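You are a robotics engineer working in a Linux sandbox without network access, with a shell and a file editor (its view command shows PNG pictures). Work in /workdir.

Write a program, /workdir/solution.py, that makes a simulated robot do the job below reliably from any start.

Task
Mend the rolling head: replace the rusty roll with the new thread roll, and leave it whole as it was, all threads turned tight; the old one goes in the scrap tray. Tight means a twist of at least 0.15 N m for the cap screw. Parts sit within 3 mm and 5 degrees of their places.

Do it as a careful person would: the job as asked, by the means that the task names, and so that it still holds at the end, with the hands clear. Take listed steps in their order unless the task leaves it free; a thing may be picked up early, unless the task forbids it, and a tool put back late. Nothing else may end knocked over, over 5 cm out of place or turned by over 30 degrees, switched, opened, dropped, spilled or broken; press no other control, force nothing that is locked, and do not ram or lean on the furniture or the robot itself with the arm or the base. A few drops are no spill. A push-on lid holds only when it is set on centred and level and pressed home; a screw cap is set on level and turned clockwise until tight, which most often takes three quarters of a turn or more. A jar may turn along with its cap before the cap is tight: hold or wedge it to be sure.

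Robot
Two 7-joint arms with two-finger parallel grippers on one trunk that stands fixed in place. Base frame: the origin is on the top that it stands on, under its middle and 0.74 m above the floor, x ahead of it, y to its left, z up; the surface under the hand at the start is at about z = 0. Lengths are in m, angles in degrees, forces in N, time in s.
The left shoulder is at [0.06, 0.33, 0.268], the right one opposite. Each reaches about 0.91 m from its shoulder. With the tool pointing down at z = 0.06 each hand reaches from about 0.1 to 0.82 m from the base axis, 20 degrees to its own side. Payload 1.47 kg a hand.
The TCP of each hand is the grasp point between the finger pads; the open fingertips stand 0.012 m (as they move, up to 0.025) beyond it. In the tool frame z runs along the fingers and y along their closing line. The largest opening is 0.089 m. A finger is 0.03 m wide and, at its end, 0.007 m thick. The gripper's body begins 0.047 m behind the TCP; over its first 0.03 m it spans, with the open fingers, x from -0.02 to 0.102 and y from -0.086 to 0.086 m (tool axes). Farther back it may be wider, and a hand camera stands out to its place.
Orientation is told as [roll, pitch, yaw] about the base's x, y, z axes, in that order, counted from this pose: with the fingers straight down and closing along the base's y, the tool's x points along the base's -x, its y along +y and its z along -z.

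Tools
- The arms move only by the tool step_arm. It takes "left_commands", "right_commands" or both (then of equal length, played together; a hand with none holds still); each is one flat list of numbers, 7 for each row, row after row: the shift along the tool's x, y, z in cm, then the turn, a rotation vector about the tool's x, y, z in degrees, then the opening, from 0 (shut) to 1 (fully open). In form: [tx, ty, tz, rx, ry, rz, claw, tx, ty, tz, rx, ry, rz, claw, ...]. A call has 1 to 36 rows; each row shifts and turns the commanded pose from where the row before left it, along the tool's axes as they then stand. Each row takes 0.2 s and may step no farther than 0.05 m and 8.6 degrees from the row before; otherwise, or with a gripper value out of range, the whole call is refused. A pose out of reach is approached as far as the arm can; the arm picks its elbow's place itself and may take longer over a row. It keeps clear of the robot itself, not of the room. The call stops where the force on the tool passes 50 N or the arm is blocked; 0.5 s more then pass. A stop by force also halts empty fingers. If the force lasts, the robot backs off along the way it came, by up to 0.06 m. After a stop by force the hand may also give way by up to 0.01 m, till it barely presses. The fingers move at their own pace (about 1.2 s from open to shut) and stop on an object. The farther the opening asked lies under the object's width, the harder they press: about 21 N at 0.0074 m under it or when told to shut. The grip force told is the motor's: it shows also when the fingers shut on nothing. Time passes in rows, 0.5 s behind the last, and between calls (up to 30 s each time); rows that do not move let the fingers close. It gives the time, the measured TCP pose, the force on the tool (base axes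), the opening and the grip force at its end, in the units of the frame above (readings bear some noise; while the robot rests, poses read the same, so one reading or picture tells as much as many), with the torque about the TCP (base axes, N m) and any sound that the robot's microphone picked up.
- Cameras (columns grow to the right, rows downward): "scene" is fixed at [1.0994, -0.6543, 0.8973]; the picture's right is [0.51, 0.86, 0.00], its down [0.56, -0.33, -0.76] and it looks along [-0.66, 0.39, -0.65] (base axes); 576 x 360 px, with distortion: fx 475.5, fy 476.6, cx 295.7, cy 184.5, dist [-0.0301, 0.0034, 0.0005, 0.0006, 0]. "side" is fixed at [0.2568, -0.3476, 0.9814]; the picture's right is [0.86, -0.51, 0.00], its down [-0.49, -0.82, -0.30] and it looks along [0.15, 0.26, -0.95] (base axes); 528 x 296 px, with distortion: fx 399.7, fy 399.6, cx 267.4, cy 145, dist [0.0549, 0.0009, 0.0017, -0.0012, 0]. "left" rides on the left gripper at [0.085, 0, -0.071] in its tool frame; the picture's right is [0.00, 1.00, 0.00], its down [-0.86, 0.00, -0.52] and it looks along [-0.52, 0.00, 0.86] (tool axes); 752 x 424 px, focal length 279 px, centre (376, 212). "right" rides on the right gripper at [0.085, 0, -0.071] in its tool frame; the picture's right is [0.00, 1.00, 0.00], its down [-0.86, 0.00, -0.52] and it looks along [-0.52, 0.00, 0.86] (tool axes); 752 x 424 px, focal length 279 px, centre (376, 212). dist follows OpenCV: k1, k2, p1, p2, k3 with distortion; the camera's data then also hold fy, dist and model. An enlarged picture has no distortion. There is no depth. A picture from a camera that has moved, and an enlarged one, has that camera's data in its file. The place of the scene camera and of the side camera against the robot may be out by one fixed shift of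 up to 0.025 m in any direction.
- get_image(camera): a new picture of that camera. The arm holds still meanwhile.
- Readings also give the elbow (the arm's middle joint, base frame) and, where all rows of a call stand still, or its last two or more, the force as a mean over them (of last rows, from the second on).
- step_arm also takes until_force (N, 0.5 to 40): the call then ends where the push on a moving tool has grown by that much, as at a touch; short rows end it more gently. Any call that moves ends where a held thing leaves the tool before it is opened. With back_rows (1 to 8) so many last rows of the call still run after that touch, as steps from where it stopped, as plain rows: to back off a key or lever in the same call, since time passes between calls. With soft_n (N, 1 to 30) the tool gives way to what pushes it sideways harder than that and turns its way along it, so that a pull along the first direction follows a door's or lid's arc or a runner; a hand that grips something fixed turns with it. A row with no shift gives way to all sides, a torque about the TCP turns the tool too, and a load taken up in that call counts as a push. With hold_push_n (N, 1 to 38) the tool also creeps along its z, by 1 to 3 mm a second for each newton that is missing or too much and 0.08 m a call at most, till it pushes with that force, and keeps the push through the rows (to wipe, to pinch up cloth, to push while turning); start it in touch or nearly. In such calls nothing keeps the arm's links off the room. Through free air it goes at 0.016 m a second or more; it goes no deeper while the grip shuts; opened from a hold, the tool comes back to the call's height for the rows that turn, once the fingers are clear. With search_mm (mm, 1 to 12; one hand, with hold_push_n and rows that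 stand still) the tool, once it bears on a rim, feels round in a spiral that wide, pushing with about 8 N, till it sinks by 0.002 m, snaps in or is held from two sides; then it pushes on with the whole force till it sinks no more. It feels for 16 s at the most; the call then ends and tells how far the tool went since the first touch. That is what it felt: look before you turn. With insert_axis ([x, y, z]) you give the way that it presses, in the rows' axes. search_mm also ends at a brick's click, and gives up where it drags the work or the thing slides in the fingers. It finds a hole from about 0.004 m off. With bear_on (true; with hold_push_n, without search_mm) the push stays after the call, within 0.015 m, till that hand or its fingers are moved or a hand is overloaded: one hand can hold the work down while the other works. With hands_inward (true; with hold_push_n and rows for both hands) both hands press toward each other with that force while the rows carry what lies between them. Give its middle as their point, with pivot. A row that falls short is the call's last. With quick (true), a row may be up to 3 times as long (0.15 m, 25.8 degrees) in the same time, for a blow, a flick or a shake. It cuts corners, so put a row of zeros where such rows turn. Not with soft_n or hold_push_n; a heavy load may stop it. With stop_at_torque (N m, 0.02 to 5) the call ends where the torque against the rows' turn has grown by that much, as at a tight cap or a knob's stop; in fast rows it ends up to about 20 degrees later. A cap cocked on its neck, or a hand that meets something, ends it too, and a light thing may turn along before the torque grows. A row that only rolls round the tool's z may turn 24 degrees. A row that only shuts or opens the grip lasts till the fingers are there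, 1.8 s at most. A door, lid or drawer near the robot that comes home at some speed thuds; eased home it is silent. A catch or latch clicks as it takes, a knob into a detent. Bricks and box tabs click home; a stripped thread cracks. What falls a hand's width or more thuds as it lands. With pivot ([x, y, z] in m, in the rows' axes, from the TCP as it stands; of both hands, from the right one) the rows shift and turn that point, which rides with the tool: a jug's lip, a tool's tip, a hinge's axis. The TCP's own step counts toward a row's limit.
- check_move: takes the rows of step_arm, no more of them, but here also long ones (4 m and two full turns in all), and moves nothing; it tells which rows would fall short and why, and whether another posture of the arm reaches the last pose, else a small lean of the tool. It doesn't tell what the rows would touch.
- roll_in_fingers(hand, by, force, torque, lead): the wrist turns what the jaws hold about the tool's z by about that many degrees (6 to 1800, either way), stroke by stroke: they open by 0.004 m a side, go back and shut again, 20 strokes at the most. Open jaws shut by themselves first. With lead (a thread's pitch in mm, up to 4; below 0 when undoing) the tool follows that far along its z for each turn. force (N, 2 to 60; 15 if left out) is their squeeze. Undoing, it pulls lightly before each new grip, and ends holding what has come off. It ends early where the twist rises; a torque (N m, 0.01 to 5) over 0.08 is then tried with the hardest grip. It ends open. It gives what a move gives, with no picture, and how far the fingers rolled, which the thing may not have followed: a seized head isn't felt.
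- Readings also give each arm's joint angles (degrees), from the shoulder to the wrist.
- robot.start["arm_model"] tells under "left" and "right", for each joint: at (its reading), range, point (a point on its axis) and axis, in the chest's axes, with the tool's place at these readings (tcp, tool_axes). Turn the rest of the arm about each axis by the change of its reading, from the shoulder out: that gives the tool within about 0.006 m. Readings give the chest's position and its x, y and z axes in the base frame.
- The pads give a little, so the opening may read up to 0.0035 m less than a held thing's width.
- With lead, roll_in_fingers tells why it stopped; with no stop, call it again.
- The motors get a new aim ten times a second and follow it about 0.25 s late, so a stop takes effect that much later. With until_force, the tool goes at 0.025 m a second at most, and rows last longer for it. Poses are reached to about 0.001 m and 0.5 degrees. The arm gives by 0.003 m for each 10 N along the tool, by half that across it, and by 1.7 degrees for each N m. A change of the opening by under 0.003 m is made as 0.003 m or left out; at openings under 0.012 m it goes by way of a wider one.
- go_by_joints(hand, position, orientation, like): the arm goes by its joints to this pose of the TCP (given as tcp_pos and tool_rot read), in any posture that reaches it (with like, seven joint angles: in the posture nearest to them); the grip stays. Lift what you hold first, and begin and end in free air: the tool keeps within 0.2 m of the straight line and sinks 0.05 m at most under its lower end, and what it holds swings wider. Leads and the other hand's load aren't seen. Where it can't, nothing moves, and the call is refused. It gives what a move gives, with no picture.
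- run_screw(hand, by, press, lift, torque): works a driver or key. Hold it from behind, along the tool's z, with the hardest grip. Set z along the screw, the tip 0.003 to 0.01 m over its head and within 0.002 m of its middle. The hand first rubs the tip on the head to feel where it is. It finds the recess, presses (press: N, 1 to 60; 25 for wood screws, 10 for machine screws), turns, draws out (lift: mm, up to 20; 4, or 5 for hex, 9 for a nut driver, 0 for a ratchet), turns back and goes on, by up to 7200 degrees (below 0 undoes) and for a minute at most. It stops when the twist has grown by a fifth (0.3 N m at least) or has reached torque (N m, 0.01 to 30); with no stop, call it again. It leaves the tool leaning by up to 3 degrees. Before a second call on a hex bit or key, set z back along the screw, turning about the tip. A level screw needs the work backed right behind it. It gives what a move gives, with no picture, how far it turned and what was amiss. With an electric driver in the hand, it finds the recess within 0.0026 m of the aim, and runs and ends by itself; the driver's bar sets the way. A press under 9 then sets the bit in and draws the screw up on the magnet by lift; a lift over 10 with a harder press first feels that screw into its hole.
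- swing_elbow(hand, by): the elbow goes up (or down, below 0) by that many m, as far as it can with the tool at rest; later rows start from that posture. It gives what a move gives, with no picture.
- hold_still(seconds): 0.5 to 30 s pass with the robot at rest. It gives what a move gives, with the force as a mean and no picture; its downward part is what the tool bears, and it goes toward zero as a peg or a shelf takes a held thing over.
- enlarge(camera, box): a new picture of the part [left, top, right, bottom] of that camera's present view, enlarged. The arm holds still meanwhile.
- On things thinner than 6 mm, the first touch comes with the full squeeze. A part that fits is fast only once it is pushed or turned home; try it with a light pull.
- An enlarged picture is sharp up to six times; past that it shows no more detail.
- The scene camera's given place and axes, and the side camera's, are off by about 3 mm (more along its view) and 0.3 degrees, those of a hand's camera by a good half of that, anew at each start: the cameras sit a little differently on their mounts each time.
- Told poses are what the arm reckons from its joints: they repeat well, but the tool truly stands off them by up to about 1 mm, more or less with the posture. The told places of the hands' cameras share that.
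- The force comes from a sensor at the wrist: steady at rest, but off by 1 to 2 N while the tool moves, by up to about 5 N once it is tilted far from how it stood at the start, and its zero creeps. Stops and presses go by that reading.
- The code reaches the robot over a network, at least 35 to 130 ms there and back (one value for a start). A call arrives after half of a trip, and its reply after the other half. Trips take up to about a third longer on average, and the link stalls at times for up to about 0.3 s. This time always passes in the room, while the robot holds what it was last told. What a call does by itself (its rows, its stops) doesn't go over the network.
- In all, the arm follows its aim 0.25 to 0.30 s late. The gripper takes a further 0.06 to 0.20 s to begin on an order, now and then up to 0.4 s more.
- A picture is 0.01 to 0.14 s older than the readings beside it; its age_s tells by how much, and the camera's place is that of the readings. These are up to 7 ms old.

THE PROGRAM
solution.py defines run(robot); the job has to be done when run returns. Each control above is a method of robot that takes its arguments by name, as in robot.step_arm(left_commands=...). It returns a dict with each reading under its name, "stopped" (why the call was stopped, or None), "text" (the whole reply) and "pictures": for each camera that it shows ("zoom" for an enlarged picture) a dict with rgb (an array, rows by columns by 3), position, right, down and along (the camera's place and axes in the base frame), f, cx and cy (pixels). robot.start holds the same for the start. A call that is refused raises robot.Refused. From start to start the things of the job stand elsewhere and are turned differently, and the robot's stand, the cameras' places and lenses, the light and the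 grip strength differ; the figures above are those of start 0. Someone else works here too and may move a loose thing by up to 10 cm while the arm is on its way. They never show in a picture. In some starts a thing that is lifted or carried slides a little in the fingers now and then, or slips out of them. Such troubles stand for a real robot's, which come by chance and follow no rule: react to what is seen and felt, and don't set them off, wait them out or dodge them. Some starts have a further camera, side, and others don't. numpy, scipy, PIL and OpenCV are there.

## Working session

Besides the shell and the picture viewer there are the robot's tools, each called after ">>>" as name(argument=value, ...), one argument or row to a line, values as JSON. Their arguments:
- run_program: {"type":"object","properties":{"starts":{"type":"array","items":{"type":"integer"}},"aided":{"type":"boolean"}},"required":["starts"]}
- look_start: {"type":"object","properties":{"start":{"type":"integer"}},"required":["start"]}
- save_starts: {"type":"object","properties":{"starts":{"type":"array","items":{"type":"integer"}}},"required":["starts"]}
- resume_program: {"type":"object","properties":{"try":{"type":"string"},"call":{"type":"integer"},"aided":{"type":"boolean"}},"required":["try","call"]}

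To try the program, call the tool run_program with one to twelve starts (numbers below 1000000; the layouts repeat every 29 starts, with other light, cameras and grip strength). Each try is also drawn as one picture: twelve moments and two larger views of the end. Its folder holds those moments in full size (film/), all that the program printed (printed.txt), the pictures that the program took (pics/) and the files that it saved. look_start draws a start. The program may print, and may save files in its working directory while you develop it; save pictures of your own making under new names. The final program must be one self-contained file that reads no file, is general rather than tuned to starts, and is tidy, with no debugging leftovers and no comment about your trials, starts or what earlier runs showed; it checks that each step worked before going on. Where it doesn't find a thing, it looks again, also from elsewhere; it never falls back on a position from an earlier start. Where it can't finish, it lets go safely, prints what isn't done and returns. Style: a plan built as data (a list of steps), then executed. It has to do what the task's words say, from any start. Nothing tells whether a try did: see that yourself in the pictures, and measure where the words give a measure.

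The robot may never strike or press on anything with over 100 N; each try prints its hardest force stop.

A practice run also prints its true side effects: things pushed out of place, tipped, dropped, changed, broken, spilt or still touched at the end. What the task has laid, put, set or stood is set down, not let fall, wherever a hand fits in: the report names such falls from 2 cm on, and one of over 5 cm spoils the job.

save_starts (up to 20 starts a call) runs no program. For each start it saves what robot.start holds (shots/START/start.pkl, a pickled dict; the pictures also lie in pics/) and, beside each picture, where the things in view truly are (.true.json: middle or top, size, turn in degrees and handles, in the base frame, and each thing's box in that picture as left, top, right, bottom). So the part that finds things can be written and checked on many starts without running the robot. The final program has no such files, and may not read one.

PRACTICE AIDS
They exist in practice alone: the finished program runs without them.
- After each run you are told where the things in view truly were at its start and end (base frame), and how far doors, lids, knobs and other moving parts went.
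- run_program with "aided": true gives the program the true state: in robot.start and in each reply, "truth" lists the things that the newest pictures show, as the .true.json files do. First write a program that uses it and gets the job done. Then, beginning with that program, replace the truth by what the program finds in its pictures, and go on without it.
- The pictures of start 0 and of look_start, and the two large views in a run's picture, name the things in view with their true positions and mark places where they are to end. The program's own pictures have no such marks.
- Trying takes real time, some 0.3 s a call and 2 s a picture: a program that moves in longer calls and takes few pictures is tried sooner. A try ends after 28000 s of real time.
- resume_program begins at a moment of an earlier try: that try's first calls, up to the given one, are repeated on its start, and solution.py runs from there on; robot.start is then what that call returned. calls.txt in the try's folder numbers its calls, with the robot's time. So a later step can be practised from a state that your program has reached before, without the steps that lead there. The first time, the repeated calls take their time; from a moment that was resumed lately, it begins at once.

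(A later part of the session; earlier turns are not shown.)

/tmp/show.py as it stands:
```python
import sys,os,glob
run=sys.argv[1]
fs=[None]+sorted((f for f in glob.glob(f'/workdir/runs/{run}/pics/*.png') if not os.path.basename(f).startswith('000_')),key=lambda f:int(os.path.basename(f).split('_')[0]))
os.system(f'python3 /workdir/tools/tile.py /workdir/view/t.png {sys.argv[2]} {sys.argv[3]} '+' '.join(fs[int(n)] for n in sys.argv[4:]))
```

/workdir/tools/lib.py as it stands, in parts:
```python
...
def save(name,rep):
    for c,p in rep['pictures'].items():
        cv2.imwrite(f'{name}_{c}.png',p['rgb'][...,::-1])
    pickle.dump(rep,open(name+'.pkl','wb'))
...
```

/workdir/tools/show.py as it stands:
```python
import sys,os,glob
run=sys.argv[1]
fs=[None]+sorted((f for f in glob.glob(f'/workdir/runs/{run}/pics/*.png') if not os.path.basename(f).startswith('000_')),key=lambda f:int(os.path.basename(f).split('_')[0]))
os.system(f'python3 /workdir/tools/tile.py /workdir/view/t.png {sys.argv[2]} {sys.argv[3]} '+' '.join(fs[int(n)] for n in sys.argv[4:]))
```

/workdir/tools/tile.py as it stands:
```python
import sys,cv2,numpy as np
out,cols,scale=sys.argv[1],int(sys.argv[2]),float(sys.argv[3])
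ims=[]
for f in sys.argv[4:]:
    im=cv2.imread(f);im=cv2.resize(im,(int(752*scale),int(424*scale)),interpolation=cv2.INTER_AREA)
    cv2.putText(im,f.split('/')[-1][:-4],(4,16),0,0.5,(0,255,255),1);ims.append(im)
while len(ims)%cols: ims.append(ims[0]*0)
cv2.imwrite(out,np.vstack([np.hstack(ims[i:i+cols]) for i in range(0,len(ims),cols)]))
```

View /workdir/view/a.png

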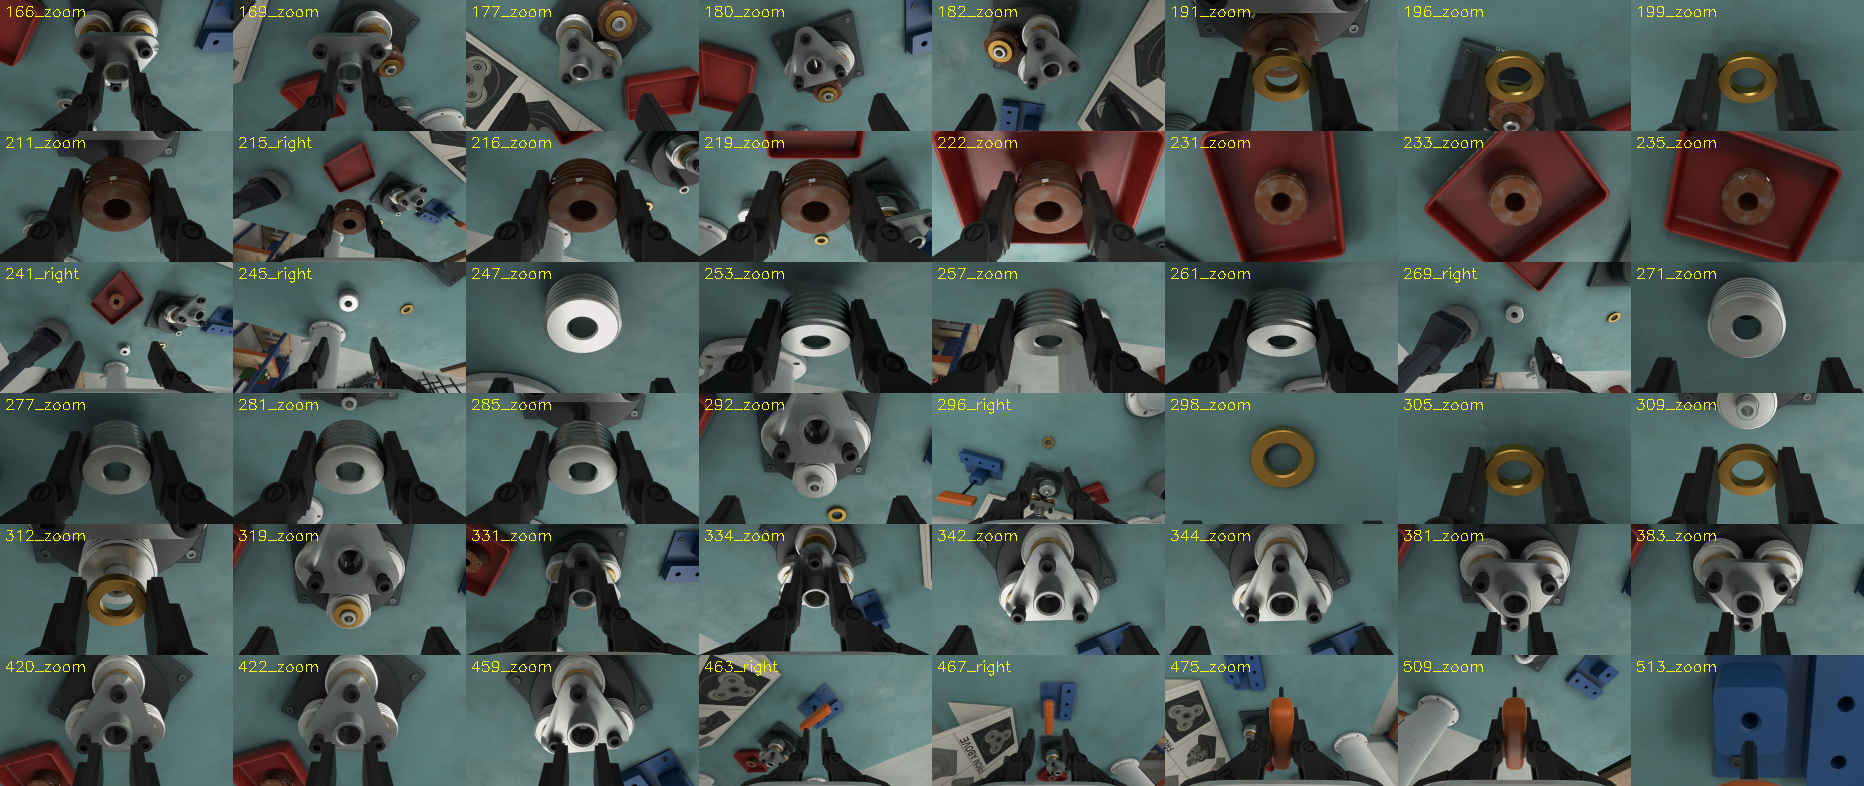

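View /workdir/view/b.png

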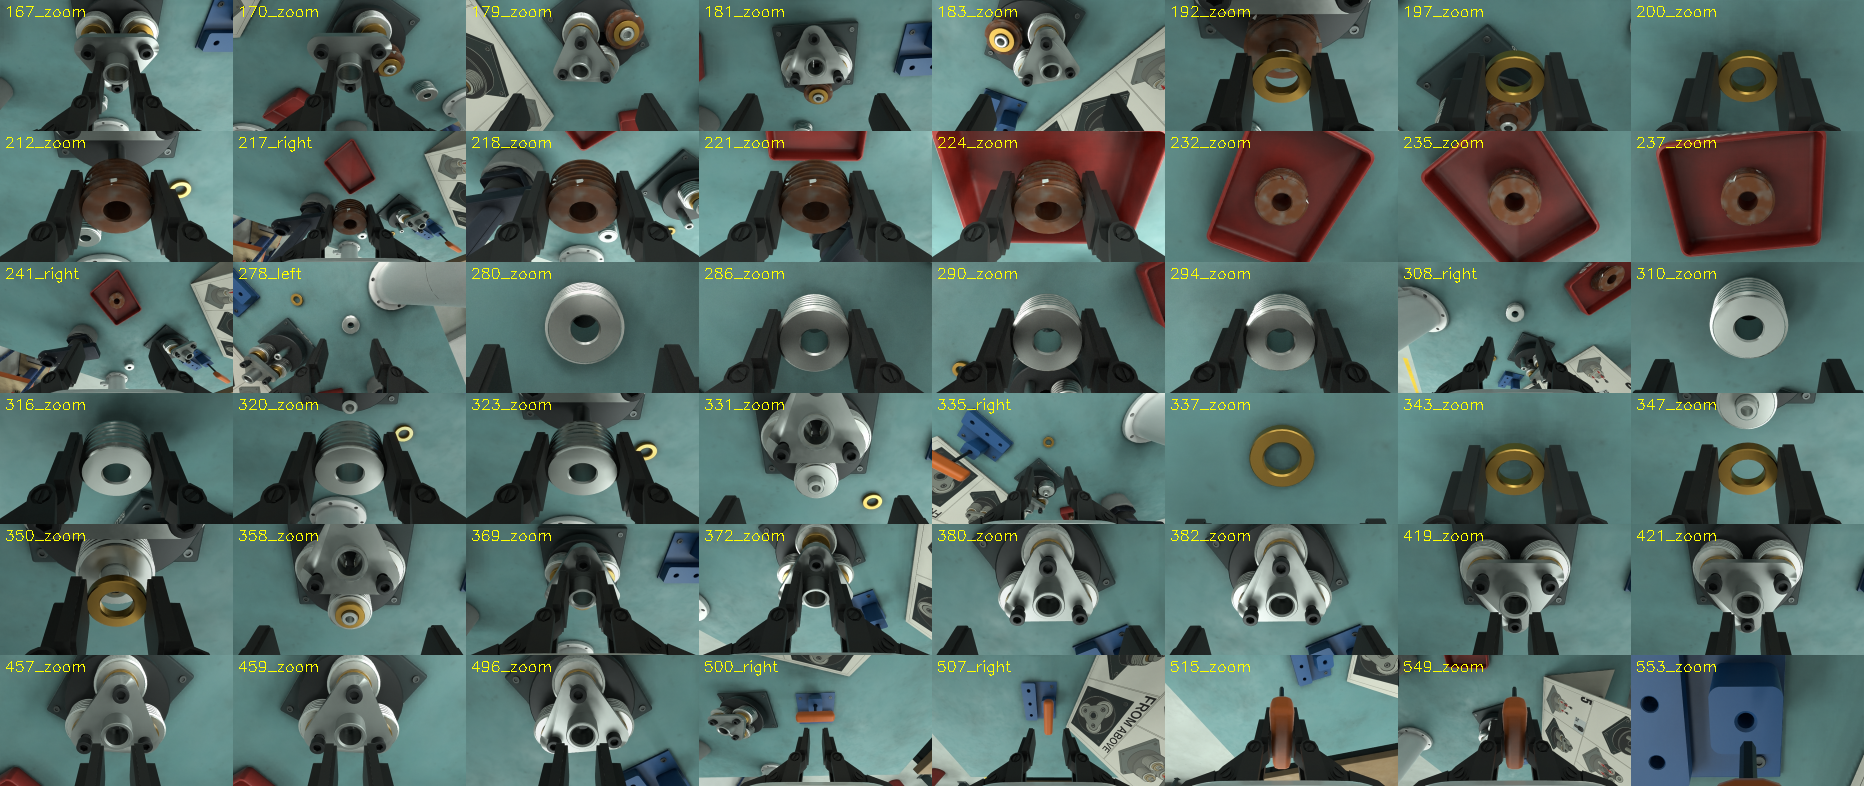

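```bash
cd /workdir && python3 tools/show.py 073_start777019 8 0.31 $(seq 34 45) $(seq 58 69); cp view/t.png view/a.png; python3 tools/show.py 071_start1049 8 0.31 $(seq 44 61); cp view/t.png view/b.png; python3 tools/show.py 071_start1052 8 0.31 $(seq 44 51);  cp view/t.png view/c.png; python3 tools/show.py 073_start250313 8 0.31 $(seq 33 40); cp view/t.png view/d.png; python3 - <<'E'
from PIL import Image
ims=[Image.open(f'/workdir/view/{n}.png') for n in 'abcd']
W=max(i.width for i in ims);H=sum(i.height+8 for i in ims)
o=Image.new('RGB',(W,H),'white');y=0
for i in ims:o.paste(i,(0,y));y+=i.height+8
o.save('/workdir/view/e.png')
E
```

```text
(no output)
```

View /workdir/view/e.png

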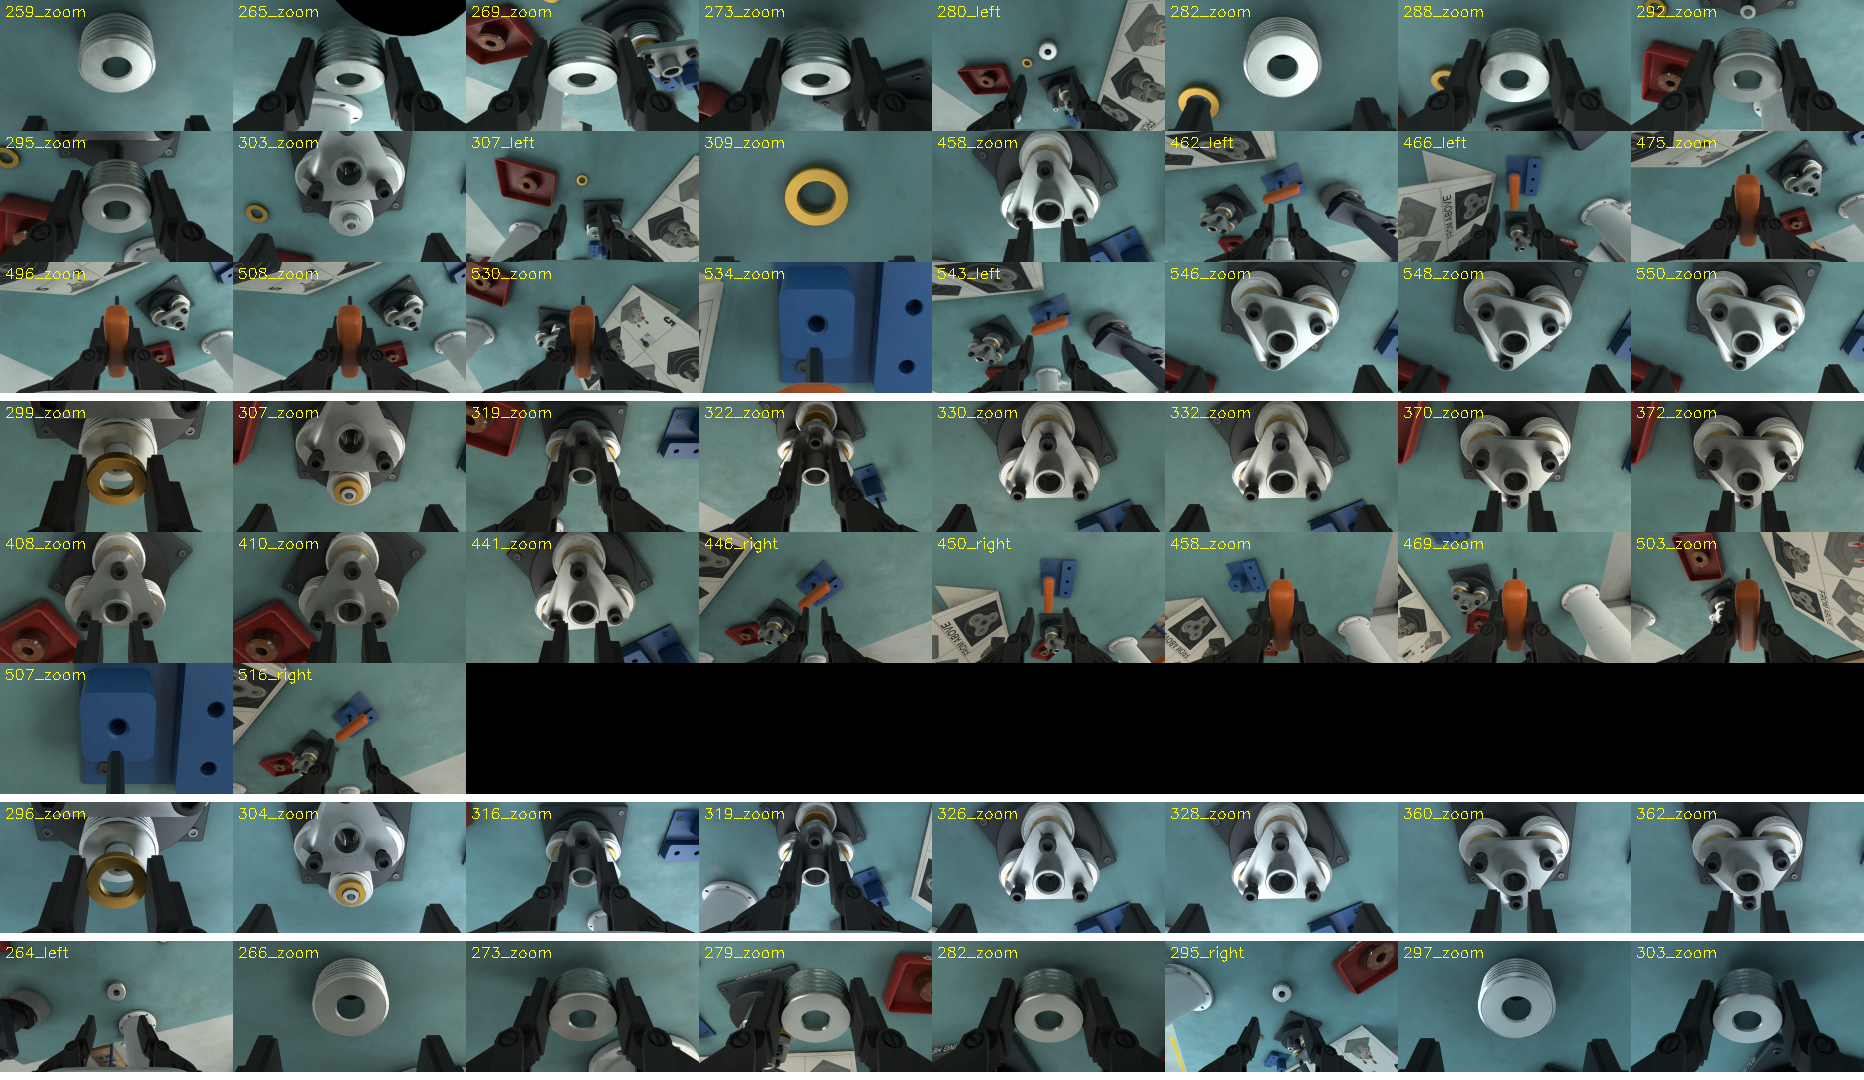

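```bash
cd /workdir && cmp solution.py final_071.py && echo final && for r in 045 056 068 070; do for d in runs/${r}_*; do grep -q "is mended" $d/printed.txt || { echo "== $d"; tail -2 $d/printed.txt | cut -c1-250; }; done; done
```

```text
final
== runs/045_start1001
Stopped: there is no free spot for the fallen hex key.  Not done: put the hex key back; inspect the head; draw the hand back.
== runs/056_start1015
Stopped: the fallen hex key is nowhere to be seen.  Not done: tighten cap screw 1; tighten cap screw 2; tighten cap screw 3; put the hex key back; inspect the head; draw the hand back.
== runs/068_start1029
Stopped: the washer cannot be picked up.  Not done: put the washer on; put the front plate on; spin cap screw 1 in; spin cap screw 2 in; spin cap screw 3 in; tighten cap screw 1; tighten cap screw 2; tighten cap screw 3; put the hex key back; inspect
```

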